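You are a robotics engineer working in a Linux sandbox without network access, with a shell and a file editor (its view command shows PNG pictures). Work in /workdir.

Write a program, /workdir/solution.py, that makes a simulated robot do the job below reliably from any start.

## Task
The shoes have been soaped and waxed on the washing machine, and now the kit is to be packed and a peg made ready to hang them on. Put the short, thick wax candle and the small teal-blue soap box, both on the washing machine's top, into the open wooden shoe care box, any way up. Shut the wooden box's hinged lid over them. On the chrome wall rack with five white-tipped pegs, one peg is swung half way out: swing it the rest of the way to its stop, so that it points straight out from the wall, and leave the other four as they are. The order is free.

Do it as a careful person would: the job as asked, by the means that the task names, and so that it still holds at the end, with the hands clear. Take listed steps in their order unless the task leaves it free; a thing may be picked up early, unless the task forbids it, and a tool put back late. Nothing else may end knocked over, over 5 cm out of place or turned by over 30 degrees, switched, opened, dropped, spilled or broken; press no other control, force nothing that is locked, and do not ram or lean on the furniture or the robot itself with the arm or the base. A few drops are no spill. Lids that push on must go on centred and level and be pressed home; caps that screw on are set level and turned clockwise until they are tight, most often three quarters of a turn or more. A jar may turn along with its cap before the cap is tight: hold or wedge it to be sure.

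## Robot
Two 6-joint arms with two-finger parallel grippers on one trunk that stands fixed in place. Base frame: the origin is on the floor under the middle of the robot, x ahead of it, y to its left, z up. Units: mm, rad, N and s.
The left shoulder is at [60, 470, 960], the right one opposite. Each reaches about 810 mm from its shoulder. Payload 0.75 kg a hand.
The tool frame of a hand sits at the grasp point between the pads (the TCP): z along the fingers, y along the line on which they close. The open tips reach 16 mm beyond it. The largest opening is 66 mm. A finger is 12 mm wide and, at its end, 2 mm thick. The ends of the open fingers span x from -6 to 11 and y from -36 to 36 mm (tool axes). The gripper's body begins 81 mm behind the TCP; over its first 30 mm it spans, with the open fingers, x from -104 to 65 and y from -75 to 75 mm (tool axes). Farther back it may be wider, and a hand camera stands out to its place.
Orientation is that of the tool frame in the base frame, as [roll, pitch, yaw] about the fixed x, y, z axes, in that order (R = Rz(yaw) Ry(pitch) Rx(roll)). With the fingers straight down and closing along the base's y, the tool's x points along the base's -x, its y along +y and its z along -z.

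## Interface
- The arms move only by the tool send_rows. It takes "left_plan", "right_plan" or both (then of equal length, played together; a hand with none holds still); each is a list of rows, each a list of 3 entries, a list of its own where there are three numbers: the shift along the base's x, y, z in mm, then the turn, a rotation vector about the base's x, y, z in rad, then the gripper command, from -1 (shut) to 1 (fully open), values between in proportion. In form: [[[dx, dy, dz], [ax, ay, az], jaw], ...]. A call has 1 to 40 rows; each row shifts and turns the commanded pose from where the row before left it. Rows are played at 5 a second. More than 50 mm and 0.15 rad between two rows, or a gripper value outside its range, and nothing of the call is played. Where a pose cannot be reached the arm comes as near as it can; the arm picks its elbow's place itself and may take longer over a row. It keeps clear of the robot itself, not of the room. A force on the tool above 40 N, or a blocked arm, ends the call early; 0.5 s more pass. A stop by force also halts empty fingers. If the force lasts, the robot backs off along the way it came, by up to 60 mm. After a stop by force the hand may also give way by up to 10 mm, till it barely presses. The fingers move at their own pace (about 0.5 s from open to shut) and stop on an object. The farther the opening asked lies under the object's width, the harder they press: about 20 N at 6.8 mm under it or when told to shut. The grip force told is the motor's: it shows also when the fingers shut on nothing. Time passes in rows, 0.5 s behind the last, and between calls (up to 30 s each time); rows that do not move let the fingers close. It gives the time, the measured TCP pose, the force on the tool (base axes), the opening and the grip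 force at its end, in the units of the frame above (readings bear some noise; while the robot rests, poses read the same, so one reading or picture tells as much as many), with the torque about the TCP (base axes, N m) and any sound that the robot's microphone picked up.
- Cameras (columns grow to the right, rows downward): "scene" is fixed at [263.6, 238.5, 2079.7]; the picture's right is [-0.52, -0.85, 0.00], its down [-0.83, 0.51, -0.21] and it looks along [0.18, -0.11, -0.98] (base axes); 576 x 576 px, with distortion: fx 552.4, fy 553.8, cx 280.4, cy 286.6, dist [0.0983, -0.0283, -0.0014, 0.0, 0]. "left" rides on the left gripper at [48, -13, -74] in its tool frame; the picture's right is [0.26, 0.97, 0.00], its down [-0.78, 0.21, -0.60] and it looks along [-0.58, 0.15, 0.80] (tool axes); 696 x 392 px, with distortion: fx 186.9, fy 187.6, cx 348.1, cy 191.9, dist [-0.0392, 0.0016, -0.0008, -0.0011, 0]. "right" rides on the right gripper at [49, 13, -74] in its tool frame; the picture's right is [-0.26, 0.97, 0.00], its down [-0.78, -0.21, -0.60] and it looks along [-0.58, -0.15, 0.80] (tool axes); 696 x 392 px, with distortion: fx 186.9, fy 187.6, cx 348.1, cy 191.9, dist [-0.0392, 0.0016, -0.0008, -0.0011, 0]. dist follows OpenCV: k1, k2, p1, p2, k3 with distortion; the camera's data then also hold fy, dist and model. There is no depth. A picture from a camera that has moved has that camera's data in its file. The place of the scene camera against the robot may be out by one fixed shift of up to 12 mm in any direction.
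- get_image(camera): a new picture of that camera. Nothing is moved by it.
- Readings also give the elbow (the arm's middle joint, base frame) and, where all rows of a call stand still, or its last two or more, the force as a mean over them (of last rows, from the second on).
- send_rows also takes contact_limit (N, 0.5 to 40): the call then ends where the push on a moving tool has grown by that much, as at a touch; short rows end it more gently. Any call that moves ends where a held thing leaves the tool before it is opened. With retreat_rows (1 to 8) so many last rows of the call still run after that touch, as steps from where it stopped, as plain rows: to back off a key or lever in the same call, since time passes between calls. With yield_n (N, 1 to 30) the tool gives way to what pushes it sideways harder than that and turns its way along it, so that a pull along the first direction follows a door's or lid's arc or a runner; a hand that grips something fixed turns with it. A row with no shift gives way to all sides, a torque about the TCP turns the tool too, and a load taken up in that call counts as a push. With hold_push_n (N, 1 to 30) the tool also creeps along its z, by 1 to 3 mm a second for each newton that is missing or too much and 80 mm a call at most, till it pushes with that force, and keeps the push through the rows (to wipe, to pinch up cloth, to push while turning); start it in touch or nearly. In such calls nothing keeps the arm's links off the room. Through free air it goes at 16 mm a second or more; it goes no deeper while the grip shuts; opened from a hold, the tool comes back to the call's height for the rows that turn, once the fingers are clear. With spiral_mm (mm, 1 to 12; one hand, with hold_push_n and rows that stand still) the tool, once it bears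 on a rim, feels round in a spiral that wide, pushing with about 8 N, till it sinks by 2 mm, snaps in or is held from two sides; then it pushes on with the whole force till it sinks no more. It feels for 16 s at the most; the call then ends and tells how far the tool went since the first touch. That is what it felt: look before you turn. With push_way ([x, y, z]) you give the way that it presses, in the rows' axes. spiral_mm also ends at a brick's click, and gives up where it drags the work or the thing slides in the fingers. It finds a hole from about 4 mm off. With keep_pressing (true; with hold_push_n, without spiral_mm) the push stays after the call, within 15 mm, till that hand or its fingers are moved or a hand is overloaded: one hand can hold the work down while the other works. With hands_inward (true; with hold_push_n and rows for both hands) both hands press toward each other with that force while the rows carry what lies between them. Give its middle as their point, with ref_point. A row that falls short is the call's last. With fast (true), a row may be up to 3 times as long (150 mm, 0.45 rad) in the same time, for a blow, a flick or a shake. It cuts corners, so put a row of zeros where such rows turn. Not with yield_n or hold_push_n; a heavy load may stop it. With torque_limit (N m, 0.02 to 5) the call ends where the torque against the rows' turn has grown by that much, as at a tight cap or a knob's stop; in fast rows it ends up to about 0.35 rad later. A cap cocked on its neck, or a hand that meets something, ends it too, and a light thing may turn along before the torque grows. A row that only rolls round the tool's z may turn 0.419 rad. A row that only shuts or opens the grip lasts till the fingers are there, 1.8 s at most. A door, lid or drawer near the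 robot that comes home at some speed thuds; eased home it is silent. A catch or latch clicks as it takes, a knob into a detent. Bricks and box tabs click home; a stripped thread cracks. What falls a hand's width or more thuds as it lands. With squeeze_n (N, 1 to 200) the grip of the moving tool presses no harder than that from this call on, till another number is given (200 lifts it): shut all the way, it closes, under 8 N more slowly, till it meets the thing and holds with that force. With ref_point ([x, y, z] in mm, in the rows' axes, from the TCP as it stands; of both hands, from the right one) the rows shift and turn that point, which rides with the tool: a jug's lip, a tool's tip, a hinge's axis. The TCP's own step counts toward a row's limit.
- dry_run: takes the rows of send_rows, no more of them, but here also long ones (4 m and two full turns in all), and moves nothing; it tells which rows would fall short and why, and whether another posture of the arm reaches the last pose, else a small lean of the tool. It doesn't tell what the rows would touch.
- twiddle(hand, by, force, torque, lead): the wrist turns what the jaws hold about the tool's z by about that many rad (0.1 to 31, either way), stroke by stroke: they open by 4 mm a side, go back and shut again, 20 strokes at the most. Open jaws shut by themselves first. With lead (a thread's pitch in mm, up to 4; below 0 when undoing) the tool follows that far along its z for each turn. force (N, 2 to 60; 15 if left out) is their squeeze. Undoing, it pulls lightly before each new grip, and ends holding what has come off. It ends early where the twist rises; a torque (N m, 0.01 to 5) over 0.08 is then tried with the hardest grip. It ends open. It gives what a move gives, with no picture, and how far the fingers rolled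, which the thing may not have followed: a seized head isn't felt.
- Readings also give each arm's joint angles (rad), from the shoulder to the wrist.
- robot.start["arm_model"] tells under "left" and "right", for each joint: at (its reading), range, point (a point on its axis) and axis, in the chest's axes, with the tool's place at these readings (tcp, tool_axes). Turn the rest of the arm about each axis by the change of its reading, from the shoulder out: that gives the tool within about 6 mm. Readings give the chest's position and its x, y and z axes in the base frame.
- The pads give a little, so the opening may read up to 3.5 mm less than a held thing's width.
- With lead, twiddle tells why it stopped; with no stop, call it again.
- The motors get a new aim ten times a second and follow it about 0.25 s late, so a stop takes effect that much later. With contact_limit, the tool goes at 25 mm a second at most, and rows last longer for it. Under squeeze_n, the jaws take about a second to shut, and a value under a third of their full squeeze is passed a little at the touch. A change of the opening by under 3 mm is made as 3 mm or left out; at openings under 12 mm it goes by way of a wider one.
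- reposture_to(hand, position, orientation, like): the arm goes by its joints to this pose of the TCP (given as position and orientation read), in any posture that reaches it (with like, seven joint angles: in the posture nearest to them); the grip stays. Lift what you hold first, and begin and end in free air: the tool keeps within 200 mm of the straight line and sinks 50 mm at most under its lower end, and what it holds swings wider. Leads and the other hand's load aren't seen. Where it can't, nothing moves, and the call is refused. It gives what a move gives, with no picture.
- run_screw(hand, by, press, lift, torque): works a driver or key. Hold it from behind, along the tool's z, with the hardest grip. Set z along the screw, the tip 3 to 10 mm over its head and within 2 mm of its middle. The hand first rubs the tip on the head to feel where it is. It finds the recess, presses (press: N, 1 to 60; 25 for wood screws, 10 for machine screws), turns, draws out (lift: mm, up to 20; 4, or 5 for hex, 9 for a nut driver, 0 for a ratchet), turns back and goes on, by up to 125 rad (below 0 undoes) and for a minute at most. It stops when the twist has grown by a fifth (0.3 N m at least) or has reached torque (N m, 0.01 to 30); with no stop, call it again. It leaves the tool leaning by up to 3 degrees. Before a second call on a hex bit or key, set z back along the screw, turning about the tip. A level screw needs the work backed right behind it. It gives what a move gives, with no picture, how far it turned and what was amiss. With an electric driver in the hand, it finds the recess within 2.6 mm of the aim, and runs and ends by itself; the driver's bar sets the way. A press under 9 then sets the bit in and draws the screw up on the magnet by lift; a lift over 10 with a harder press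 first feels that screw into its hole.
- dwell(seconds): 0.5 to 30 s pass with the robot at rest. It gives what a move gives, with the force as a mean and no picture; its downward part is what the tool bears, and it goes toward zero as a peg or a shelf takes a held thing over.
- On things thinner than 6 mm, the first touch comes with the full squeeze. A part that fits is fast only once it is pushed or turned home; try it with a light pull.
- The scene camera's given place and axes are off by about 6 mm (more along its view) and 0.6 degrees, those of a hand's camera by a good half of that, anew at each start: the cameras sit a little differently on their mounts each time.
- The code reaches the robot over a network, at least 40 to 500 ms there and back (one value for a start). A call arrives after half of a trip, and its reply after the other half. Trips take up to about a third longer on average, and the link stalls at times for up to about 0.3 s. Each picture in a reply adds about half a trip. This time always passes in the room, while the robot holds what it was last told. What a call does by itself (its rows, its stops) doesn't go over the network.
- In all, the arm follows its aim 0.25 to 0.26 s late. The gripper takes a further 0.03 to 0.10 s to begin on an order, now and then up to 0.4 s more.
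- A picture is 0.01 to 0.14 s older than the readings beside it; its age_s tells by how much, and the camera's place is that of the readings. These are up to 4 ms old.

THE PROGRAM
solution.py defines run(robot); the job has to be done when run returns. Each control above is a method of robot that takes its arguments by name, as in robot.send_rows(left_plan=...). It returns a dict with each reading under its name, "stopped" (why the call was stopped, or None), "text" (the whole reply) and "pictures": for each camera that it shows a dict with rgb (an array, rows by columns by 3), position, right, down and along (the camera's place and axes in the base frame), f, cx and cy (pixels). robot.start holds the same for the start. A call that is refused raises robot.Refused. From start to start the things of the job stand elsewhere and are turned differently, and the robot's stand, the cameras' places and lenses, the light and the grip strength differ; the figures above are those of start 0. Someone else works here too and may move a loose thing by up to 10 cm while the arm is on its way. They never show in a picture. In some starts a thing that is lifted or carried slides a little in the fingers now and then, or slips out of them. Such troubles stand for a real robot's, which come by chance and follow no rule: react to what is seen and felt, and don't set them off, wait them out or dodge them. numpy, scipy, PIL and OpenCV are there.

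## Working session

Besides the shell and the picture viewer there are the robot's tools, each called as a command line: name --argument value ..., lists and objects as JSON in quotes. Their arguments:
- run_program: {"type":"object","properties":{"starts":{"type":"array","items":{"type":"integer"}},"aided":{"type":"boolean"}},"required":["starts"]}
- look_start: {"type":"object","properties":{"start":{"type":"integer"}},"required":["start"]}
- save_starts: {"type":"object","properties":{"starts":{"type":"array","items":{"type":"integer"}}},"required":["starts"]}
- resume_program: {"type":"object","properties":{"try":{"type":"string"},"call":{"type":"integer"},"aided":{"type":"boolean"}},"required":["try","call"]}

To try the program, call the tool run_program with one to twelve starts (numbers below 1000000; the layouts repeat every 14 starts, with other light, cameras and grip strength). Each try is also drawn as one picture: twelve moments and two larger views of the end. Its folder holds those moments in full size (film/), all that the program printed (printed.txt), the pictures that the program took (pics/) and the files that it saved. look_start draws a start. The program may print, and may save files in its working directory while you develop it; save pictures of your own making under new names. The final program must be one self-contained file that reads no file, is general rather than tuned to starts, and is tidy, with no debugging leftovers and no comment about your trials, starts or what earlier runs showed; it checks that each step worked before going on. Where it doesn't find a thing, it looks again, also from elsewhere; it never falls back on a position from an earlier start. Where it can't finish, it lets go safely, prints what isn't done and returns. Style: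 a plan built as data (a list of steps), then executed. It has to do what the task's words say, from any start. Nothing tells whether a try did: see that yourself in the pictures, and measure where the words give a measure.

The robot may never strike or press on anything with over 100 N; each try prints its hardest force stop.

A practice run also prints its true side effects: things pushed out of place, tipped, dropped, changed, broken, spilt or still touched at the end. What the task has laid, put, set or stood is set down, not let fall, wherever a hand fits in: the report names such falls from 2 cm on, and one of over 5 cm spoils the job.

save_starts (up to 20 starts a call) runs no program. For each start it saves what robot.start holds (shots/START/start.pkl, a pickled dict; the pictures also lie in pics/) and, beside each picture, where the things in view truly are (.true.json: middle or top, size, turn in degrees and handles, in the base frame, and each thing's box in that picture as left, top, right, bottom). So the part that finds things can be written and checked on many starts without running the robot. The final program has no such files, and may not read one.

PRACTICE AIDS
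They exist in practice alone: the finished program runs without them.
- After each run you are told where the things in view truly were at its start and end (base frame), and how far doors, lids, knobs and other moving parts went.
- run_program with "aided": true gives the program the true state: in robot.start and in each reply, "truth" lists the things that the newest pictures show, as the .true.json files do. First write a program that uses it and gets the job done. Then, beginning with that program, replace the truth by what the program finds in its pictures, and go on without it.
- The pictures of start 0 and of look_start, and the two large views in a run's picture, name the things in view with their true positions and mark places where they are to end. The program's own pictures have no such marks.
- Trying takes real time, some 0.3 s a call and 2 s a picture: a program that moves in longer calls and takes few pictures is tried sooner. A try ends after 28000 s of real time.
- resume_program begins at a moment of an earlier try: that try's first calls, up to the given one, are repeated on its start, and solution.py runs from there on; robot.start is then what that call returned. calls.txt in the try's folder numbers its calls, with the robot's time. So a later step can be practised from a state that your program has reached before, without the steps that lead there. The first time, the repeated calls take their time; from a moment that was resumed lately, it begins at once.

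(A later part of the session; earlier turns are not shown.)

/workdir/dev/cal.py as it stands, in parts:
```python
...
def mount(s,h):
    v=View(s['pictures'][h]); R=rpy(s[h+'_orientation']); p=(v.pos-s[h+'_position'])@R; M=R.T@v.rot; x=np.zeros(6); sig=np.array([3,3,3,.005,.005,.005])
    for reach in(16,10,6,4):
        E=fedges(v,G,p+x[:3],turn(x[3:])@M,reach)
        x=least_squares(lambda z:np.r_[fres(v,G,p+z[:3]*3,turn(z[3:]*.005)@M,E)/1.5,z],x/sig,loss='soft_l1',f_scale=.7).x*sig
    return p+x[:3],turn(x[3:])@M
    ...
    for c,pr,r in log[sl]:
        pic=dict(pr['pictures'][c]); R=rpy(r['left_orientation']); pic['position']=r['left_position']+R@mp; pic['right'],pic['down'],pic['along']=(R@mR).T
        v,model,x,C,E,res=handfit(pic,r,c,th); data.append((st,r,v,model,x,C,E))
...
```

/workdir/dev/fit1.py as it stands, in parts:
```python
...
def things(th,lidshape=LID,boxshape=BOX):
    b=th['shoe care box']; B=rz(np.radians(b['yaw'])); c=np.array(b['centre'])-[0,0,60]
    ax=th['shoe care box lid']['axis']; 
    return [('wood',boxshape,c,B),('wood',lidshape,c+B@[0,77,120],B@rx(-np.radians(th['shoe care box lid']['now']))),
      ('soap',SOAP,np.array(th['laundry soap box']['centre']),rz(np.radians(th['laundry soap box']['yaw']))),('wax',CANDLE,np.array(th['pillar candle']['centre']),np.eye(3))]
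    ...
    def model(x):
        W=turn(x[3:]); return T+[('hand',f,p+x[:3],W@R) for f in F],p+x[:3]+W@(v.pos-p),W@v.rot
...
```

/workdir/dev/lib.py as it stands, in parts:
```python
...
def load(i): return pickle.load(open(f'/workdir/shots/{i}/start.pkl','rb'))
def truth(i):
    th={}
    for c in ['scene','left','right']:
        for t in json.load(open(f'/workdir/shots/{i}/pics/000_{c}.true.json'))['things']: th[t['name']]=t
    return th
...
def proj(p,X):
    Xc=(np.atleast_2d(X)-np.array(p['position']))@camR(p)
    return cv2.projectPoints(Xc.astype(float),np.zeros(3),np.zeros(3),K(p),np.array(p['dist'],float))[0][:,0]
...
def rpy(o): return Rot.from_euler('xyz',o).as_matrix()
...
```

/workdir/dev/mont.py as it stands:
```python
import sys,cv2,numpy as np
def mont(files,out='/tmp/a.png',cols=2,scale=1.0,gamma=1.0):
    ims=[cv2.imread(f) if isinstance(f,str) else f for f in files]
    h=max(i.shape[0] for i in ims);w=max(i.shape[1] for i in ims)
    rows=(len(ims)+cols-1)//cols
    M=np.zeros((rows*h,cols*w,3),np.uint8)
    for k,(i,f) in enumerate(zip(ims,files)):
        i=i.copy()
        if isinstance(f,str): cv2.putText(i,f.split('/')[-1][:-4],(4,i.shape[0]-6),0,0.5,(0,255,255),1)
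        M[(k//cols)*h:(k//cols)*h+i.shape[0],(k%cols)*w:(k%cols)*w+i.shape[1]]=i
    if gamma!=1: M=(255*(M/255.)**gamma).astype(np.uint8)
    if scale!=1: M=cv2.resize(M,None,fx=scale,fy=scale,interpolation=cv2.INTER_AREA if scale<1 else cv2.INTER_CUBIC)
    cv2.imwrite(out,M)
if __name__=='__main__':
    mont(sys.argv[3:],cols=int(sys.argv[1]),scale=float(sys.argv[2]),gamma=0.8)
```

View /tmp/a.png

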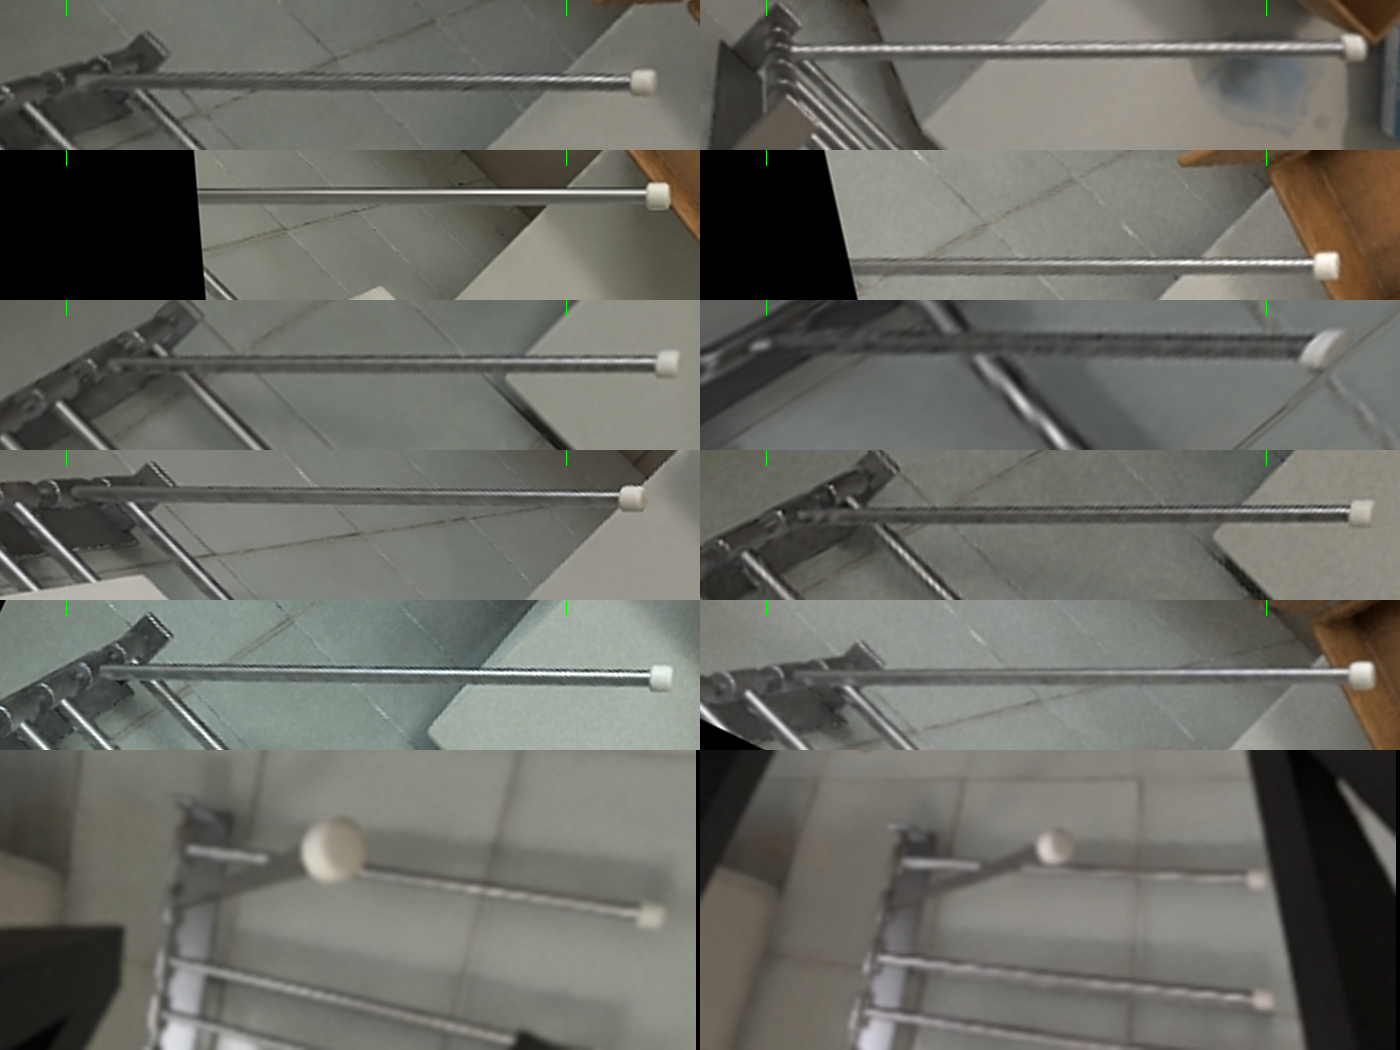

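```bash
cd /workdir/dev; cat > p1_geometry.py <<'EOF'
"""Pack the soap box and the candle, shut the wooden box and swing the peg out.

The things are known by their shapes and colours. Their outlines are fitted to every
picture, which tells both where they are and where the hand truly is. Grasps, places
and routes are then searched for against that model. Units are mm and rad.
"""
import copy
import itertools
from collections import namedtuple

import cv2
import numpy as np
from scipy import ndimage
from scipy.spatial import ConvexHull
from scipy.spatial.transform import Rotation

DEG = np.pi / 180
UP = np.array([0.0, 0.0, 1.0])
FINGERS_DOWN = np.diag([-1.0, 1.0, -1.0])


# ---------------------------------------------------------------- geometry

def turn(vector):
    return cv2.Rodrigues(np.asarray(vector, float))[0]


def rx(angle):
    return turn([angle, 0, 0])


def ry(angle):
    return turn([0, angle, 0])


def rz(angle):
    return turn([0, 0, angle])


def bearing(vector):
    return np.arctan2(vector[1], vector[0])


def length(vector):
    return np.linalg.norm(vector, axis=-1)


def ramp(value, low, high):
    return np.clip((value - low) / (high - low), 0, 1)


class Pose(namedtuple("Pose", "p R")):
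    """A place and an orientation."""

    def carry(self, points):
        return np.asarray(points, float) @ self.R.T + self.p

    def local(self, points):
        return (points - self.p) @ self.R

    def times(self, other):
        return Pose(self.carry(other.p), self.R @ other.R)

    def inverse(self):
        return Pose(-self.p @ self.R, self.R.T)

    def shifted(self, shift):
        return Pose(self.p + shift, self.R)

    def backed(self, distance):
        return self.shifted(-distance * self.R[:, 2])

    def moved(self, change):
        """The pose after a shift and a turn about its own place, six numbers in all."""
        return Pose(self.p + change[:3], turn(change[3:]) @ self.R)

    def to(self, other):
        """The shift and turn that lead to the other pose."""
        return np.r_[other.p - self.p, Rotation.from_matrix(other.R @ self.R.T).as_rotvec()]

    def line(self, other, count):
        return [self.moved(self.to(other) * t) for t in np.linspace(0, 1, count + 1)[1:]]


class Shape:
    """A convex solid, with points along its edges and throughout its volume."""

    def __init__(self, corners, spacing=8.0):
        self.corners = np.array(corners, float)
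        self.low, self.high = self.corners.min(0), self.corners.max(0)
        hull = ConvexHull(self.corners)
        self.planes = np.unique(hull.equations.round(5), axis=0)
        normals, samples = hull.equations[:, :3], []
        for face, neighbours in enumerate(hull.neighbors):
            for k, other in enumerate(neighbours):
                if other > face and normals[face] @ normals[other] < 0.9999:
                    a, b = self.corners[np.delete(hull.simplices[face], k)]
                    count = max(1, round(length(b - a) / spacing))
                    samples += [(a + t * (b - a), (b - a) / length(b - a), normals[face], normals[other])
                                for t in (np.arange(count) + 0.5) / count]
        self.edge, self.tangent, self.normal_a, self.normal_b = np.array(samples).transpose(1, 0, 2)
        grid = np.array(list(itertools.product(*(
            np.linspace(a, b, int((b - a) / 16) + 2) for a, b in zip(self.low, self.high)))))
        inside = (grid @ self.planes[:, :3].T + self.planes[:, 3]).max(1) < 0.1
        self.cloud = np.vstack([self.corners, self.edge, grid[inside]])

    def hit(self, origin, rays):
        """How far each ray goes before it enters the solid."""
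        facing = rays @ self.planes[:, :3].T
        reach = -(self.planes[:, :3] @ origin + self.planes[:, 3]) / np.where(facing == 0, 1e-9, facing)
        enter = np.where(facing < 0, reach, -np.inf).max(1)
        leave = np.where(facing >= 0, reach, np.inf).min(1)
        return np.where((enter < leave) & (leave > 0), np.maximum(enter, 0), np.inf)

    def distance(self, points):
        """The signed distance of each point from the solid's bounding block."""
        beyond = np.maximum(self.low - points, points - self.high)
        return length(np.maximum(beyond, 0)) + np.minimum(beyond.max(1), 0)


def block(xs, ys, zs, spacing=8.0):
    return Shape(list(itertools.product(xs, ys, zs)), spacing)


def cylinder(radius, zs, spacing=6.0):
    return Shape([(radius * np.cos(a), radius * np.sin(a), z)
                  for a in np.arange(24) * 15 * DEG for z in zs], spacing)


def finger(side, grow=0.0):
    """The wedge of one finger in the tool frame, with the gripper shut."""
    levels = [(16 + grow, -0.5, 9.5, 0, 2), (-45, -21, 27, 3, 27), (-81, -28, 27, 4, 28)]
    return Shape([(x, side * y, z) for z, x0, x1, y0, y1 in levels
                  for x in (x0 - grow, x1 + grow) for y in (y0 - grow, y1 + grow)])


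Body = namedtuple("Body", "name shape pose")

# The wooden box: origin under its middle, x along its length, hinge on the +y side.
BOX_INSIDE = np.array([120.0, 65.0])
BOX_FLOOR, BOX_RIM = 9.0, 120.0
BOX_WALLS = [block((-128.6, 128.6), (65, 74.2), (0, BOX_RIM)),
             block((-128.6, 128.6), (-74.2, -65), (0, BOX_RIM)),
             block((120, 128.6), (-74.2, 74.2), (0, BOX_RIM)),
             block((-128.6, -120), (-74.2, 74.2), (0, BOX_RIM))]
BOX_BOTTOM = block((-126, 126), (-72, 72), (2, BOX_FLOOR), 300)
HINGE = np.array([0.0, 77.0, BOX_RIM])
LID_WIDTH, LID_THICKNESS, LID_OPEN = 152.0, 8.0, 100 * DEG
LID = block((-130, 130), (-LID_WIDTH, -1), (0.5, LID_THICKNESS - 0.5))
CLASP = block((-25, 25), (-LID_WIDTH - 14, -LID_WIDTH), (-14, 10))
WORKTOP_HEIGHT = 850.0
WORKTOP = block((-2000, 2000), (-2000, 2000), (-50, 0), 5000) if False else None

# The loose things: their shape about their middle, and the ways in which they can rest.
SHAPES = {"soap": block((-44.2, 44.2), (-19.2, 19.2), (-30.2, 30.2), 5), "candle": cylinder(21.0, (-24.8, 24.8))}
RESTS = {"soap": [np.eye(3), rx(90 * DEG), ry(90 * DEG)], "candle": [np.eye(3), ry(90 * DEG)]}

# The peg: origin in its white tip, x along it towards its pivot.
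PEG_LENGTH, PEG_RADIUS, TIP_RADIUS = 350.0, 5.7, 8.5
PEG = block((-9, PEG_LENGTH), (-8, 8), (-8, 8), 50)

# The hand in the tool frame, and the links of the arm, each with z along it.
FULL_OPENING = 66.0
FINGERTIP, PAD = np.array([4.5, 0.0, 16.0]), np.array([4.0, 0.0, 0.0])
FINGERS = {side: finger(side) for side in (-1, 1)}
FINGER_SHADES = {side: finger(side, 3.0) for side in (-1, 1)}
FINGER_OUTLINE = np.array([[-21.8, 5.6, -50], [-0.3, 0.2, 16], [9.5, 0.6, 16], [17.0, 15.9, -20]])
PALM = [block((-32, 32), (-75, 75), (-113, -81), 12), block((-106, -32), (-27, 27), (-150, -81), 12),
        block((-35, 35), (-38, 38), (-225, -113), 12)]
HAND_CAMERA = block((38, 66), (-26, 26), (-108, -68), 12)
FOREARM = [block((-22, 22), (-24, 24), (-40, 190), 12), block((-32, 32), (-50, 50), (190, 325), 12)]
UPPER_ARM = block((-45, 45), (-45, 45), (0, 340), 50)
EOF
sed -i '/^WORKTOP = /d' p1_geometry.py
cat > p2_vision.py <<'EOF'


# ---------------------------------------------------------------- pictures

class View:
    """One picture, with its lens and with maps of how well each pixel fits each colour."""

    def __init__(self, camera, picture):
        self.camera = camera
        u, _, v = np.linalg.svd(np.array([picture["right"], picture["down"], picture["along"]], float).T)
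        self.given = Pose(np.array(picture["position"], float), u @ v)
        self.focus = np.array([picture["f"], picture.get("fy", picture["f"])], float)
        self.centre = np.array([picture["cx"], picture["cy"]], float)
        self.dist = np.array(picture.get("dist", np.zeros(5)), float)
        self.rgb = cv2.GaussianBlur(np.asarray(picture["rgb"], np.float32), (0, 0), 0.8) + 6
        red, green, blue = np.log(self.rgb).transpose(2, 0, 1)
        warm, leafy, light = red - blue, green - (red + blue) / 2, self.rgb.mean(2)
        plain = abs(warm) < max(0.35, np.percentile(abs(warm), 20))
        pale = plain & (light >= np.percentile(light[plain], 65))
        warm, leafy = warm - np.median(warm[pale]), leafy - np.median(leafy[pale])
        self.light, self.warm = light / np.median(light[pale]), warm
        self.maps = {
            "box": ramp(warm, 0.25, 0.6) * ramp(leafy, 0.3, 0.2),
            "soap": ramp(-warm, 0.12, 0.5) * ramp(leafy, -0.1, -0.03) * ramp(leafy, 0.25, 0.17),
            "candle": (np.clip(warm, -0.05, 0.25) * 3.5 + 0.5) * np.minimum(self.light, 1.7) * ramp(warm, 0.55, 0.4),
            "hand": ramp(self.light, 0.55, 0.25) * ramp(abs(warm), 0.45, 0.25)}

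    def project(self, eye, points):
        seen = eye.local(np.atleast_2d(points))
        x, y = seen[:, :2].T / np.maximum(seen[:, 2], 1e-3)
        r2 = x * x + y * y
        k1, k2, p1, p2, k3 = self.dist
        radial = 1 + r2 * (k1 + r2 * (k2 + r2 * k3))
        pixels = np.c_[x * radial + 2 * p1 * x * y + p2 * (r2 + 2 * x * x),
                       y * radial + 2 * p2 * x * y + p1 * (r2 + 2 * y * y)] * self.focus + self.centre
        pixels[(r2 > 1.6 * np.sum((self.centre / self.focus) ** 2)) | (seen[:, 2] < 5)] = -1000
        return pixels

    def rays(self, eye, pixels):
        lens = np.array([[self.focus[0], 0, self.centre[0]], [0, self.focus[1], self.centre[1]], [0, 0, 1]])
        flat = cv2.undistortPointsIter(np.array(pixels, float).reshape(-1, 1, 2), lens, self.dist,
                                       None, None, (cv2.TERM_CRITERIA_COUNT, 20, 0))[:, 0]
        rays = np.c_[flat, np.ones(len(flat))] @ eye.R.T
        return rays / length(rays)[:, None]

    def shows(self, pixels):
        return np.all((pixels > 4) & (pixels < np.array(self.light.shape[::-1]) - 5), axis=-1)

    @staticmethod
    def read(image, pixels):
        return ndimage.map_coordinates(image, [pixels[..., 1], pixels[..., 0]], order=1, mode="nearest")

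    def outward(self, eye, points, tangents, away):
        """Where edge points fall in the picture, and the way across each edge on the given side."""
        pixels = self.project(eye, points)
        along = self.project(eye, points + 0.5 * tangents) - pixels
        across = np.c_[along[:, 1], -along[:, 0]] / (length(along)[:, None] + 1e-9)
        side = np.sum((self.project(eye, points + 0.5 * away) - pixels) * across, axis=1)
        return pixels, across * np.sign(side)[:, None]

    def edges(self, name, pixels, across, reach):
        """On each line across an outline: where the named colour ends, and whether it does."""
        steps = np.arange(-reach - 4, reach + 4.1, 0.5)
        lines = pixels[:, None] + across[:, None] * steps[:, None]
        fall = -2 * ndimage.gaussian_filter1d(self.read(self.maps[name], lines), 2, order=1, axis=1)
        fall *= (abs(steps) <= reach) * (1 - 0.4 * (steps / reach) ** 2)
        best, rows = fall.argmax(1), np.arange(len(lines))
        colours = np.stack([self.read(self.rgb[..., c], lines) for c in range(3)], axis=-1)
        change = colours[rows, np.maximum(best - 6, 0)] - colours[rows, best + 6]
        slope = -ndimage.gaussian_filter1d(np.sum(colours * change[:, None], axis=2), 1.5, order=1, axis=1)
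        weight = np.maximum(slope, 0) ** 3 * (abs(steps - steps[best, None]) <= 2.5) + 1e-9 * (fall > 0)
        offset = weight @ steps / (weight.sum(1) + 1e-12)
        return pixels + across * offset[:, None], fall[rows, best] > 0.04

    def spots(self, image, radius, count):
        """The round patches of about this radius that stand out most from all around them."""
        smooth = cv2.GaussianBlur(image.astype(np.float32), (0, 0), max(0.3 * radius, 0.5))
        ring = np.sort([ndimage.shift(smooth, (1.5 * radius + 1.5) * np.array([np.sin(a), np.cos(a)]),
                                      order=0, mode="nearest") for a in np.arange(12) * 30 * DEG], axis=0)
        contrast = cv2.GaussianBlur(smooth - ring[6:11].mean(0), (0, 0), max(0.3 * radius, 0.5))
        v, u = np.nonzero((contrast == ndimage.maximum_filter(contrast, int(2 * radius) + 1)) & (contrast > 0.04))
        order = np.argsort(-contrast[v, u])[:count]
        return np.c_[u, v][order].astype(float), contrast[v, u][order]

    def rod_contrast(self, eye, tip, heading, shades):
        """How clearly a peg with this tip and heading stands out from both sides, and how much of it shows."""
        way = rz(heading)[:, 0]
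        points = tip + np.linspace(20, 0.7 * PEG_LENGTH, 30)[:, None] * way
        points = points[self.shows(self.project(eye, points)) & unshaded(eye.p, points, shades)]
        if len(points) < 8:
            return 0.0
        side = np.cross(way, points - eye.p)
        side *= PEG_RADIUS / length(side)[:, None]
        pixels = self.project(eye, points)
        half = self.project(eye, points + side) - pixels
        inner = self.read(self.light, pixels[:, None] + half[:, None] * np.linspace(-0.7, 0.7, 7)[:, None])
        rim = half * (1.2 + 2 / (length(half)[:, None] + 1e-6))
        one, other = self.read(self.light, pixels + rim), self.read(self.light, pixels - rim)
        ridge = np.maximum(inner.max(1) - np.maximum(one, other), 0) + np.maximum(np.minimum(one, other) - inner.min(1), 0)
        return float(np.mean(np.sqrt(np.minimum(ridge / (one + other), 0.3))) ** 2)


def depths(origin, rays, bodies):
    """For each body and ray: how far the ray goes before it meets the body."""
    return np.array([b.shape.hit(b.pose.local(origin), rays @ b.pose.R) for b in bodies]
                    + [np.full(len(rays), 1e6)])


def unshaded(origin, points, bodies):
    distance = length(points - origin)
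    return depths(origin, (points - origin) / distance[:, None], bodies).min(0) > distance - 2


def robust_fit(residuals, start, mean, spread, scale):
    """A few Gauss-Newton steps on pixel residuals under a Gaussian prior; gives the state and its covariance."""
    state, steps = start.copy(), 0.01 * np.sqrt(np.diag(spread))
    misfit = residuals(state)
    slopes = np.array([(residuals(state + step * unit) - misfit) / step
                       for step, unit in zip(steps, np.eye(len(state)))]).T
    prior = np.linalg.inv(spread)
    for _ in range(4):
        now = misfit + slopes @ (state - start)
        weight = 1 / (1 + (now / scale) ** 2) / (2 * scale) ** 2
        information = slopes.T @ (slopes * weight[:, None]) + prior
        state -= np.linalg.solve(information, slopes.T @ (weight * now) + prior @ (state - mean))
    return state, np.linalg.inv(information)


def camera_mount(view, tool, opening):
    """Where a hand camera sits in the tool frame, found from the outline of the fingers in its picture."""
    given, change = tool.inverse().times(view.given), np.zeros(6)
    points, tangents, away = [], [], []
    for side in (-1, 1):
        corners = (FINGER_OUTLINE + [0, opening / 2, 0]) * [1, side, 1]
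        for a, b, count in zip(corners, corners[1:], (22, 3, 14)):
            points += list(np.linspace(a, b, count + 2)[1:-1])
            tangents += [(b - a) / length(b - a)] * count
            away += [((a + b) / 2 - corners.mean(0)) / 20] * count
    points, spread = np.array(points), np.diag(np.repeat([3.5, 0.3 * DEG], 3) ** 2)
    for reach in (16, 12, 8, 5, 3, 3):
        pixels, across = view.outward(given.moved(change), points, np.array(tangents), np.array(away))
        found, good = view.edges("hand", pixels, across, reach)

        def residuals(x):
            return np.sum((view.project(given.moved(x), points) - found) * across, axis=1)[good]

        change, _ = robust_fit(residuals, change, np.zeros(6), spread, max(reach / 4, 0.7))
    return given.moved(change) if np.sum(abs(residuals(change)) < 1) > len(points) / 2 else given
EOF
cat > p3_world.py <<'EOF'


# ---------------------------------------------------------------- what is where

# What is estimated, with the doubt about each number before it is seen.
# Cameras and hands: the shift and turn from where they are read to where they are.
# Box: x, y, heading. Soap and candle: x, y, heading, height over the top. Peg: tip and heading.
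DOUBTS = {"scene": [9] * 3 + [0.6 * DEG] * 3, "left": [4] * 3 + [3 * DEG] * 3, "right": [4] * 3 + [3 * DEG] * 3,
          "top": [15], "box": [60, 60, 20 * DEG], "lid": [4 * DEG],
          "soap": [50, 50, 25 * DEG, 2], "candle": [50, 50, 25 * DEG, 2], "peg": [50, 50, 50, 1 * DEG]}
# How far each may be expected to wander from one picture to the next.
DRIFTS = {"scene": [1] * 3 + [0.03 * DEG] * 3, "box": [3, 3, 1 * DEG], "lid": [0.5 * DEG],
          "soap": [6, 6, 6 * DEG, 0.5], "candle": [6, 6, 6 * DEG, 0.5]}
SLOTS = dict(zip(DOUBTS, np.split(np.arange(sum(map(len, DOUBTS.values()))),
                                  np.cumsum([len(doubt) for doubt in DOUBTS.values()]))))
GOOD_FIT = {"box": 0.6, "soap": 0.5, "candle": 0.55}

# A picture with what the robot knew as it was taken: the camera in the tool frame, the tool as read,
# and a function that gives the bodies of the robot that may hide things.
Shot = namedtuple("Shot", "view mount tool shades")


class World:
    """A Kalman filter over the places of the things and the errors of the cameras and hands."""

    def __init__(self):
        self.state = np.zeros(sum(map(len, DOUBTS.values())))
        self.state[SLOTS["top"]], self.state[SLOTS["lid"]] = WORKTOP_HEIGHT, LID_OPEN
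        self.spread = np.diag(np.concatenate(list(DOUBTS.values())) ** 2)
        self.known, self.rests = set(), {}

    def __getitem__(self, name):
        values = self.state[SLOTS[name]]
        return values if len(values) > 1 else values[0]

    def clone(self):
        return copy.deepcopy(self)

    def adopt(self, other):
        self.__dict__.update(other.__dict__)

    def plant(self, name, values, rest=None):
        """Start the estimate of one thing afresh."""
        slot = SLOTS[name]
        self.state[slot] = values
        self.spread[slot, :] = self.spread[:, slot] = 0
        self.spread[slot, slot] = np.square(DOUBTS[name])
        self.known.add(name)
        self.rests[name] = rest

    def loosen(self, name, doubts):
        self.spread[SLOTS[name], SLOTS[name]] += np.square(doubts)

    def follow_arm(self, side, joint_change):
        """The error of a hand's reading changes with the posture: forget part of it."""
        slot = SLOTS[side]
        kept = np.exp(-np.repeat([0.08 + 0.5 * joint_change, 0.01 + 0.1 * joint_change], 3))
        self.state[slot] *= kept
        self.spread[slot, :] *= kept[:, None]
        self.spread[:, slot] *= kept
        self.loosen(side, DOUBTS[side] * np.sqrt(1 - kept ** 2))

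    def pose(self, name):
        if name == "box":
            x, y, heading = self["box"]
            return Pose(np.array([x, y, self["top"]]), rz(heading))
        if name == "lid":
            return self.lid_at(self["lid"])
        if name == "peg":
            return Pose(self["peg"][:3], rz(self["peg"][3]))
        x, y, heading, lift = self[name]
        half_height = abs(self.rests[name][2]) @ SHAPES[name].high
        return Pose(np.array([x, y, self["top"] + lift + half_height]), rz(heading) @ self.rests[name])

    def lid_at(self, angle):
        return self.pose("box").times(Pose(HINGE, rx(-angle)))

    def bodies(self, name):
        if name not in self.known:
            return []
        if name == "box":
            pose = self.pose("box")
            return [Body(name, s, pose) for s in BOX_WALLS + [BOX_BOTTOM]] + [Body(name, LID, self.pose("lid"))]
        return [Body(name, PEG if name == "peg" else SHAPES[name], self.pose(name))]

    def all_bodies(self):
        return [body for name in ("box", "soap", "candle", "peg") for body in self.bodies(name)]

    def over_box(self, point):
        return bool(np.all(abs(self.pose("box").local(point)[:2]) < BOX_INSIDE))

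    def true_pose(self, side, read):
        return read.moved(self[side])

    def read_pose(self, side, true):
        return true.moved(-self[side])

    def eye(self, shot):
        if shot.mount is None:
            return shot.view.given.moved(self["scene"])
        return self.true_pose(shot.view.camera, shot.tool).times(shot.mount)

    def outline(self, shot, name):
        """The points of a thing's outline that the picture should show: body, point, pixel and way outward."""
        view, eye, own = shot.view, self.eye(shot), self.bodies(name)
        others = [b for b in self.all_bodies() if b.name != name] + shot.shades(self)
        parts = []
        for k, (_, shape, pose) in enumerate(own):
            sight = pose.local(eye.p) - shape.edge
            rim = (np.sum(sight * shape.normal_a, 1) > 0) != (np.sum(sight * shape.normal_b, 1) > 0)
            points = pose.carry(shape.edge[rim])
            pixels, across = view.outward(eye, points, shape.tangent[rim] @ pose.R.T,
                                          (shape.normal_a + shape.normal_b)[rim] @ pose.R.T)
            parts.append((np.full(len(points), k), shape.edge[rim], pixels, across, length(points - eye.p)))
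        body, point, pixel, across, distance = map(np.concatenate, zip(*parts))
        keep = view.shows(pixel)
        if keep.any():
            outside, inside = (view.rays(eye, (pixel + step * across)[keep]) for step in (2.5, -1.0))
            hidden = np.minimum(depths(eye.p, outside, others), depths(eye.p, inside, others)).min(0)
            keep[keep] = (hidden > distance[keep] - 3) & (depths(eye.p, outside, own).min(0) >= 1e6)
        return body[keep], point[keep], pixel[keep], across[keep]

    def update(self, names, residuals, prior, scale):
        """Fit the named parts of the state to the residuals; the rest follows by its correlation."""
        free = np.concatenate([SLOTS[name] for name in names])
        mean, spread = prior

        def at(values):
            self.state[free] = values
            return residuals()

        before = spread[np.ix_(free, free)]
        values, after = robust_fit(at, self.state[free], mean[free], before, scale)
        gain = np.linalg.solve(before, spread[free]).T
        self.state = mean + gain @ (values - mean[free])
        self.spread = spread - gain @ (before - after) @ gain.T

    def fit(self, shot, name, reaches):
        """Draw a thing's outline onto the picture's edges. Gives the share of it that then matches."""
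        prior, view = (self.state.copy(), self.spread.copy()), shot.view
        for reach in reaches:
            body, point, pixel, across = self.outline(shot, name)
            if len(body) < 10:
                return 0.0
            found, good = view.edges(name, pixel, across, reach)

            def residuals():
                poses = [b.pose for b in self.bodies(name)]
                points = (np.einsum("nij,nj->ni", np.array([p.R for p in poses])[body], point)
                          + np.array([p.p for p in poses])[body])
                return np.sum((view.project(self.eye(shot), points) - found) * across, axis=1)[good]

            self.update([view.camera, "top", name] + ["lid"] * (name == "box"), residuals, prior, max(reach / 4, 0.8))
        slack = 1.0 + 1.2 * view.focus[0] / length(self.pose(name).p - self.eye(shot).p)
        return float(np.sum(ramp(abs(residuals()), 1.5 * slack, 0.5 * slack)) / (len(body) + 3))

    def seeds(self, shot, name):
        """Places near the height of the top where the picture has the thing's colour."""
        view, eye = shot.view, self.eye(shot)
        level = self["top"] + (BOX_RIM if name == "box" else 40)
        if name == "candle":
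            step, corner = 3.0, self.pose("box").p[:2] - 400
            grid = np.mgrid[0:800:step, 0:800:step].T + corner
            pixels = view.project(eye, np.c_[grid.reshape(-1, 2), np.full(grid.size // 2, level)]).reshape(grid.shape)
            plan = view.read(view.maps[name] * (view.warm > 0.02), pixels) * view.shows(pixels)
            places = view.spots(plan, 22 / step, 5)[0] * step + corner
            return [np.r_[place, level] for place in places]
        mask = ndimage.binary_opening(view.maps[name] > 0.6, iterations=2 if name == "box" else 1)
        labels, count = ndimage.label(ndimage.binary_closing(mask, iterations=3))
        areas, seeds = np.bincount(labels.ravel())[1:], []
        for label in np.argsort(-areas)[:4] + 1:
            ray = view.rays(eye, ndimage.center_of_mass(labels == label)[::-1])[0]
            distance = (level - eye.p[2]) / min(ray[2], -1e-3)
            place, area = eye.p + distance * ray, areas[label - 1] * (distance / view.focus[0]) ** 2
            if area > (12000 if name == "box" else 300) and length(place[:2]) < 1100:
                seeds.append(place)
        return seeds

    def search(self, shot, name):
        """Look for a thing all over the picture. Gives the best fit's score and the world that goes with it."""
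        trials = []
        for seed in self.seeds(shot, name):
            if name == "box":
                starts = [(np.r_[seed[:2], a * DEG], None, 1.0) for a in range(0, 360, 20)]
            else:
                lift = BOX_FLOOR if self.over_box(seed) else 0
                starts = [(np.r_[seed[:2], a * DEG, lift], rest, 0.92 if k else 1.0)
                          for k, rest in enumerate(RESTS[name])
                          for a in (range(0, 180, 45) if k or name == "soap" else [0])]
            for values, rest, liking in starts:
                trial = self.clone()
                trial.plant(name, values, rest)
                score = trial.fit(shot, name, (30, 20, 12, 6) if name == "box" else (14, 8, 5))
                trials.append((score * liking, liking, trial.state[SLOTS[name]], rest))
        best = (0.0, self)
        for _, liking, values, rest in sorted(trials, key=lambda t: -t[0])[:4]:
            trial = self.clone()
            if name != "box":
                values[3] = BOX_FLOOR if self.over_box(np.r_[values[:2], 0]) else 0
            trial.plant(name, values, rest)
            score = trial.fit(shot, name, (12, 8, 5, 3, 3) if name == "box" else (6, 4, 3, 3)) * liking
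            if score > best[0] and trial.plausible(shot, name):
                best = (score, trial)
        return best

    def plausible(self, shot, name):
        """Whether a fitted thing has its colour inside its outline and stands where a thing can stand."""
        _, _, pixel, across = self.outline(shot, name)
        if len(pixel) < 14:
            return False
        view, inside = shot.view, pixel - 3.5 * across
        if name == "box":
            return np.mean(view.read(view.maps[name], inside)) > 0.5
        pose = self.pose(name)
        walls = min(b.shape.distance(b.pose.local(pose.p[None]))[0] for b in self.bodies("box"))
        if name == "soap":
            return walls > 8 and np.mean(view.read(view.maps[name], inside)) > 0.45
        return walls > 8 and np.median(view.read(view.warm, inside)) > 0.06 and np.median(view.read(view.light, inside)) > 0.5

    def should_show(self, shot, name):
        return name in self.known and len(self.outline(shot, name)[0]) >= (45 if name == "box" else 18)

    def observe(self, shot, names):
        """Take in a picture. Gives the names of the things that it showed."""
        for name, drift in DRIFTS.items():
            self.loosen(name, drift)
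        seen = set()
        for name in names:
            if name != "box" and "box" not in self.known:
                break
            expected, score, best = self.should_show(shot, name), 0.0, self
            if expected:
                best = self.clone()
                wide = (24, 16, 10) if name == "box" else (14, 9)
                score = best.fit(shot, name, wide + (6, 4, 3, 3)) * best.plausible(shot, name)
            if name not in self.known or (expected and score < GOOD_FIT[name] + 0.1):
                other_score, other = self.search(shot, name)
                if other_score > max(score, GOOD_FIT[name]) + 0.08:
                    score, best = other_score, other
            if score > GOOD_FIT[name]:
                self.adopt(best)
                seen.add(name)
        return seen
EOF
cat > tscene.py <<'EOF'
exec(''.join(open(f).read() for f in ['p1_geometry.py','p2_vision.py','p3_world.py']))
import lib,time,sys
from mont import mont
np.set_printoptions(precision=1,suppress=True,linewidth=200)
def wrap(a,m=360): return (a+m/2)%m-m/2
def report(w,th):
    s=f"top {w['top']:.0f}"
    if 'box' in w.known: s+=f" box {w['box'][:2]-th['shoe care box']['centre'][:2]} {wrap(w['box'][2]/DEG-th['shoe care box']['yaw']):.1f} lid {w['lid']/DEG:.1f}"
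    if 'soap' in w.known: s+=f" soap {w['soap'][:2]-th['laundry soap box']['centre'][:2]} {wrap(w['soap'][2]/DEG-th['laundry soap box']['yaw'],180):.1f} r{int(abs(w.rests['soap'][2]).argmax())}"
    if 'candle' in w.known: s+=f" candle {w['candle'][:2]-th['pillar candle']['centre'][:2]} r{int(abs(w.rests['candle'][2]).argmax())}"
    return s
for i in map(int,sys.argv[1:]):
    s=lib.load(i); th=lib.truth(i); w=World(); t=time.time()
    shot=Shot(View('scene',s['pictures']['scene']),None,None,lambda w:[])
    seen=w.observe(shot,['box','soap','candle'])
    print(i,report(w,th),[round(w.clone().fit(shot,n,(3,)),2) for n in sorted(seen)],round(time.time()-t,1))
    tool=Pose(np.array(s['left_position']),lib.rpy(s['left_orientation'])); v=View('left',s['pictures']['left']); m=camera_mount(v,tool,66)
    shot=Shot(v,m,tool,lambda w:[Body('hand',FINGER_SHADES[k],w.true_pose('left',tool).times(Pose(np.array([0,k*33.,0]),np.eye(3)))) for k in(-1,1)])
    seen=w.observe(shot,['box','soap','candle'])
    print('   ',report(w,th),{n:round(w.clone().fit(shot,n,(3,)),2) for n in sorted(seen)},round(time.time()-t,1))
EOF
OMP_NUM_THREADS=1 python3 tscene.py $(seq 0 19) | sed 's/  */ /g'
```

```text
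0 top 843 box [1.1 6.1] -0.8 lid 100.7 soap [1.9 8.4] 0.8 r2 candle [-0.2 7.3] r2 [0.92, 0.82, 0.82] 1.6
 top 842 box [-1.5 12.2] -0.1 lid 100.9 soap [2.2 7.7] -2.3 r2 candle [-1.5 10.9] r2 {'box': 0.9, 'candle': 0.8, 'soap': 0.76} 1.7
1 top 835 box [-18.3 -2.7] 0.5 lid 99.6 soap [-20.7 3.3] 3.4 r2 candle [-23.5 -2.2] r2 [0.92, 0.66, 0.81] 1.6
 top 845 box [-9.9 -3.6] 0.7 lid 99.7 soap [ 13.1 -14.7] -0.7 r1 candle [-10.2 -3.5] r2 {'box': 0.88, 'candle': 0.85, 'soap': 0.64} 1.9
2 top 852 box [-9.9 13.8] -0.7 lid 100.8 candle [-9.7 13.9] r2 [0.95, 0.71] 1.4
 top 850 box [-8.4 0.8] -0.5 lid 100.5 candle [-6.5 1.8] r2 {'box': 0.89, 'candle': 0.8} 1.5
3 top 841 box [-20.5 -11.3] 0.3 lid 100.8 soap [-20.6 -8.4] 0.1 r2 candle [-28.5 -6.6] r2 [0.84, 0.76, 0.88] 1.5
 top 847 box [-10.2 -7.9] -0.4 lid 100.6 soap [-8.3 -5.8] -0.2 r2 candle [-7.8 -4.7] r2 {'box': 0.92, 'candle': 0.79} 1.6
4 top 859 box [16.3 10.1] -0.1 lid 100.4 soap [19.2 3.9] -0.0 r1 candle [15.9 9.7] r2 [0.88, 0.77, 0.67] 1.5
 top 855 box [1.9 7.4] 0.4 lid 100.2 soap [4.9 5. ] 1.5 r1 candle [-0.3 2.7] r2 {'box': 0.86, 'candle': 0.8, 'soap': 0.56} 2.0
5 top 835 box [-10.7 -5.8] -0.1 lid 100.5 soap [-13.2 -10.3] 0.5 r1 candle [-14.7 -6.8] r2 [0.87, 0.73, 0.8] 1.5
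 top 847 box [-6.4 -5.4] -0.0 lid 100.5 soap [-7.7 -9.3] 0.5 r1 candle [-4.6 -3.6] r2 {'box': 0.93, 'candle': 0.83} 1.6
6 top 846 box [-8.6 8.1] 0.1 lid 100.4 candle [-8.9 8. ] r2 [0.95, 0.7] 1.5
 top 848 box [-4.3 0.4] -0.1 lid 100.2 candle [-3.7 0.6] r2 {'box': 0.93, 'candle': 0.82} 1.6
7 top 851 box [ 2. -9.3] 0.4 lid 100.6 soap [-2.2 -0.5] 0.9 r0 candle [ -1.3 -10.1] r2 [0.86, 0.7, 0.85] 1.5
 top 850 box [ 2.1 -1.6] 0.7 lid 100.9 soap [-1.9 7.5] 1.0 r0 candle [-0.2 -0.3] r2 {'box': 0.87, 'candle': 0.84} 1.6
8 top 849 box [ 3.1 -19.7] -0.1 lid 100.2 soap [ 23.9 -25.6] -0.4 r1 candle [ 3.9 -18.4] r2 [0.95, 0.84, 0.79] 1.5
 top 849 box [ 0.2 -16.1] 0.5 lid 100.2 soap [ 6.8 -22. ] -13.6 r2 candle [ 0.8 -10. ] r2 {'box': 0.85, 'candle': 0.84, 'soap': 0.79} 2.1
9 top 850 box [ 1.8 18.2] -1.2 lid 100.7 soap [ 61.9 -477.7] 62.5 r2 candle [ 2.9 19.7] r2 [0.89, 0.75, 0.74] 1.6
 top 849 box [-2.7 -0.1] -0.6 lid 100.1 soap [ 58.6 -495.7] 62.6 r2 candle [-1.5 1.8] r2 {'box': 0.89, 'candle': 0.85} 1.7
10 top 868 box [ 3.1 -16.3] -0.3 lid 99.4 soap [ 9. -15.6] 2.7 r2 candle [ 5.6 -17.6] r2 [0.89, 0.73, 0.61] 1.3
 top 861 box [-0.6 -8.2] 0.0 lid 99.8 soap [ 4.6 -6.7] 2.8 r2 candle [-1.5 -6.3] r2 {'box': 0.9, 'candle': 0.9} 1.5
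11 top 837 box [ -0.1 -18.3] -1.2 lid 100.9 soap [ 4.1 -16.4] 1.2 r2 candle [ 0.6 -16.8] r2 [0.86, 0.83, 0.83] 1.5
 top 850 box [-6.4 -9.4] -1.0 lid 100.7 soap [ -0.3 -10.6] -1.6 r2 candle [-4. -7.] r2 {'box': 0.91, 'candle': 0.89, 'soap': 0.87} 1.7
12 top 851 box [ 18.8 -10. ] -0.5 lid 99.4 soap [ 18.4 -10.1] 0.0 r2 candle [ 18.4 -12.3] r2 [0.83, 0.73, 0.6] 1.5
 top 848 box [-2.4 -4.7] -1.7 lid 99.7 soap [ 4.1 -6.7] -0.5 r2 candle [-0.7 -2.8] r2 {'box': 0.9, 'candle': 0.8, 'soap': 0.85} 2.1
13 top 847 box [-11.9 -1.1] 0.2 lid 100.3 soap [-11.7 1.9] 3.1 r2 candle [-12.5 -1.7] r2 [0.88, 0.67, 0.69] 1.5
 top 849 box [-9.6 -1.2] 0.5 lid 100.3 soap [-7.4 -0.8] 1.9 r2 candle [-7.7 -0.4] r2 {'box': 0.94, 'candle': 0.85, 'soap': 0.68} 1.6
14 top 855 box [-6.1 -1.9] 0.0 lid 100.1 soap [-4.6 -9.1] 0.6 r1 candle [-7.3 -3.3] r2 [0.94, 0.77, 0.77] 1.6
 top 849 box [-2.1 5.6] 0.3 lid 100.4 soap [ 2.7 -0.9] -2.3 r2 candle [-3. 4.8] r2 {'box': 0.91, 'candle': 0.8, 'soap': 0.68} 2.3
15 top 846 box [-0.5 7.7] -0.8 lid 100.8 soap [0.9 6.9] 0.8 r2 candle [1.7 6.7] r2 [0.9, 0.78, 0.87] 1.6
 top 848 box [-3.1 -4.3] -0.1 lid 100.4 soap [-2.5 -4.3] 1.0 r2 candle [-2.8 -3.4] r2 {'box': 0.88, 'candle': 0.82} 1.9
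16 top 848 box [-1.7 -8.9] -0.1 lid 100.4 soap [ -76. -512.5] -14.3 r2 candle [-2.8 -9.7] r2 [0.91, 0.71, 0.65] 1.7
 top 849 box [-3.9 -0.7] -0.1 lid 100.7 soap [ -78. -504.] -14.3 r2 candle [-3.4 0.3] r2 {'box': 0.89, 'candle': 0.75} 1.8
17 top 856 box [-1.7 11.4] 0.2 lid 99.6 soap [ 0. 11.3] -0.0 r2 candle [ 0.5 11.2] r2 [0.94, 0.86, 0.84] 1.4
 top 852 box [-3.6 -2.9] -0.1 lid 100.1 soap [-1.8 -2.3] -0.1 r2 candle [-2.7 -2. ] r2 {'box': 0.93, 'candle': 0.8} 1.5
18 top 846 box [-18.4 -0.7] 0.6 lid 99.8 soap [-20.5 0.1] 0.3 r2 candle [-22.8 -1.4] r2 [0.94, 0.87, 0.94] 1.6
 top 848 box [-9. 2.8] 0.1 lid 100.0 soap [-7.3 1.3] 0.5 r2 candle [-9. 2.5] r2 {'box': 0.85, 'candle': 0.84, 'soap': 0.67} 1.7
19 top 859 box [-2. -3.9] -0.4 lid 100.0 soap [ 1.5 -10.1] 0.1 r1 candle [-0.8 -5.1] r2 [0.92, 0.75, 0.84] 1.5
 top 857 box [ -2.9 -10.3] -0.4 lid 99.8 soap [ 0.7 -15.9] 0.0 r1 candle [-1.9 -8.4] r2 {'box': 0.89, 'candle': 0.84} 1.6
```

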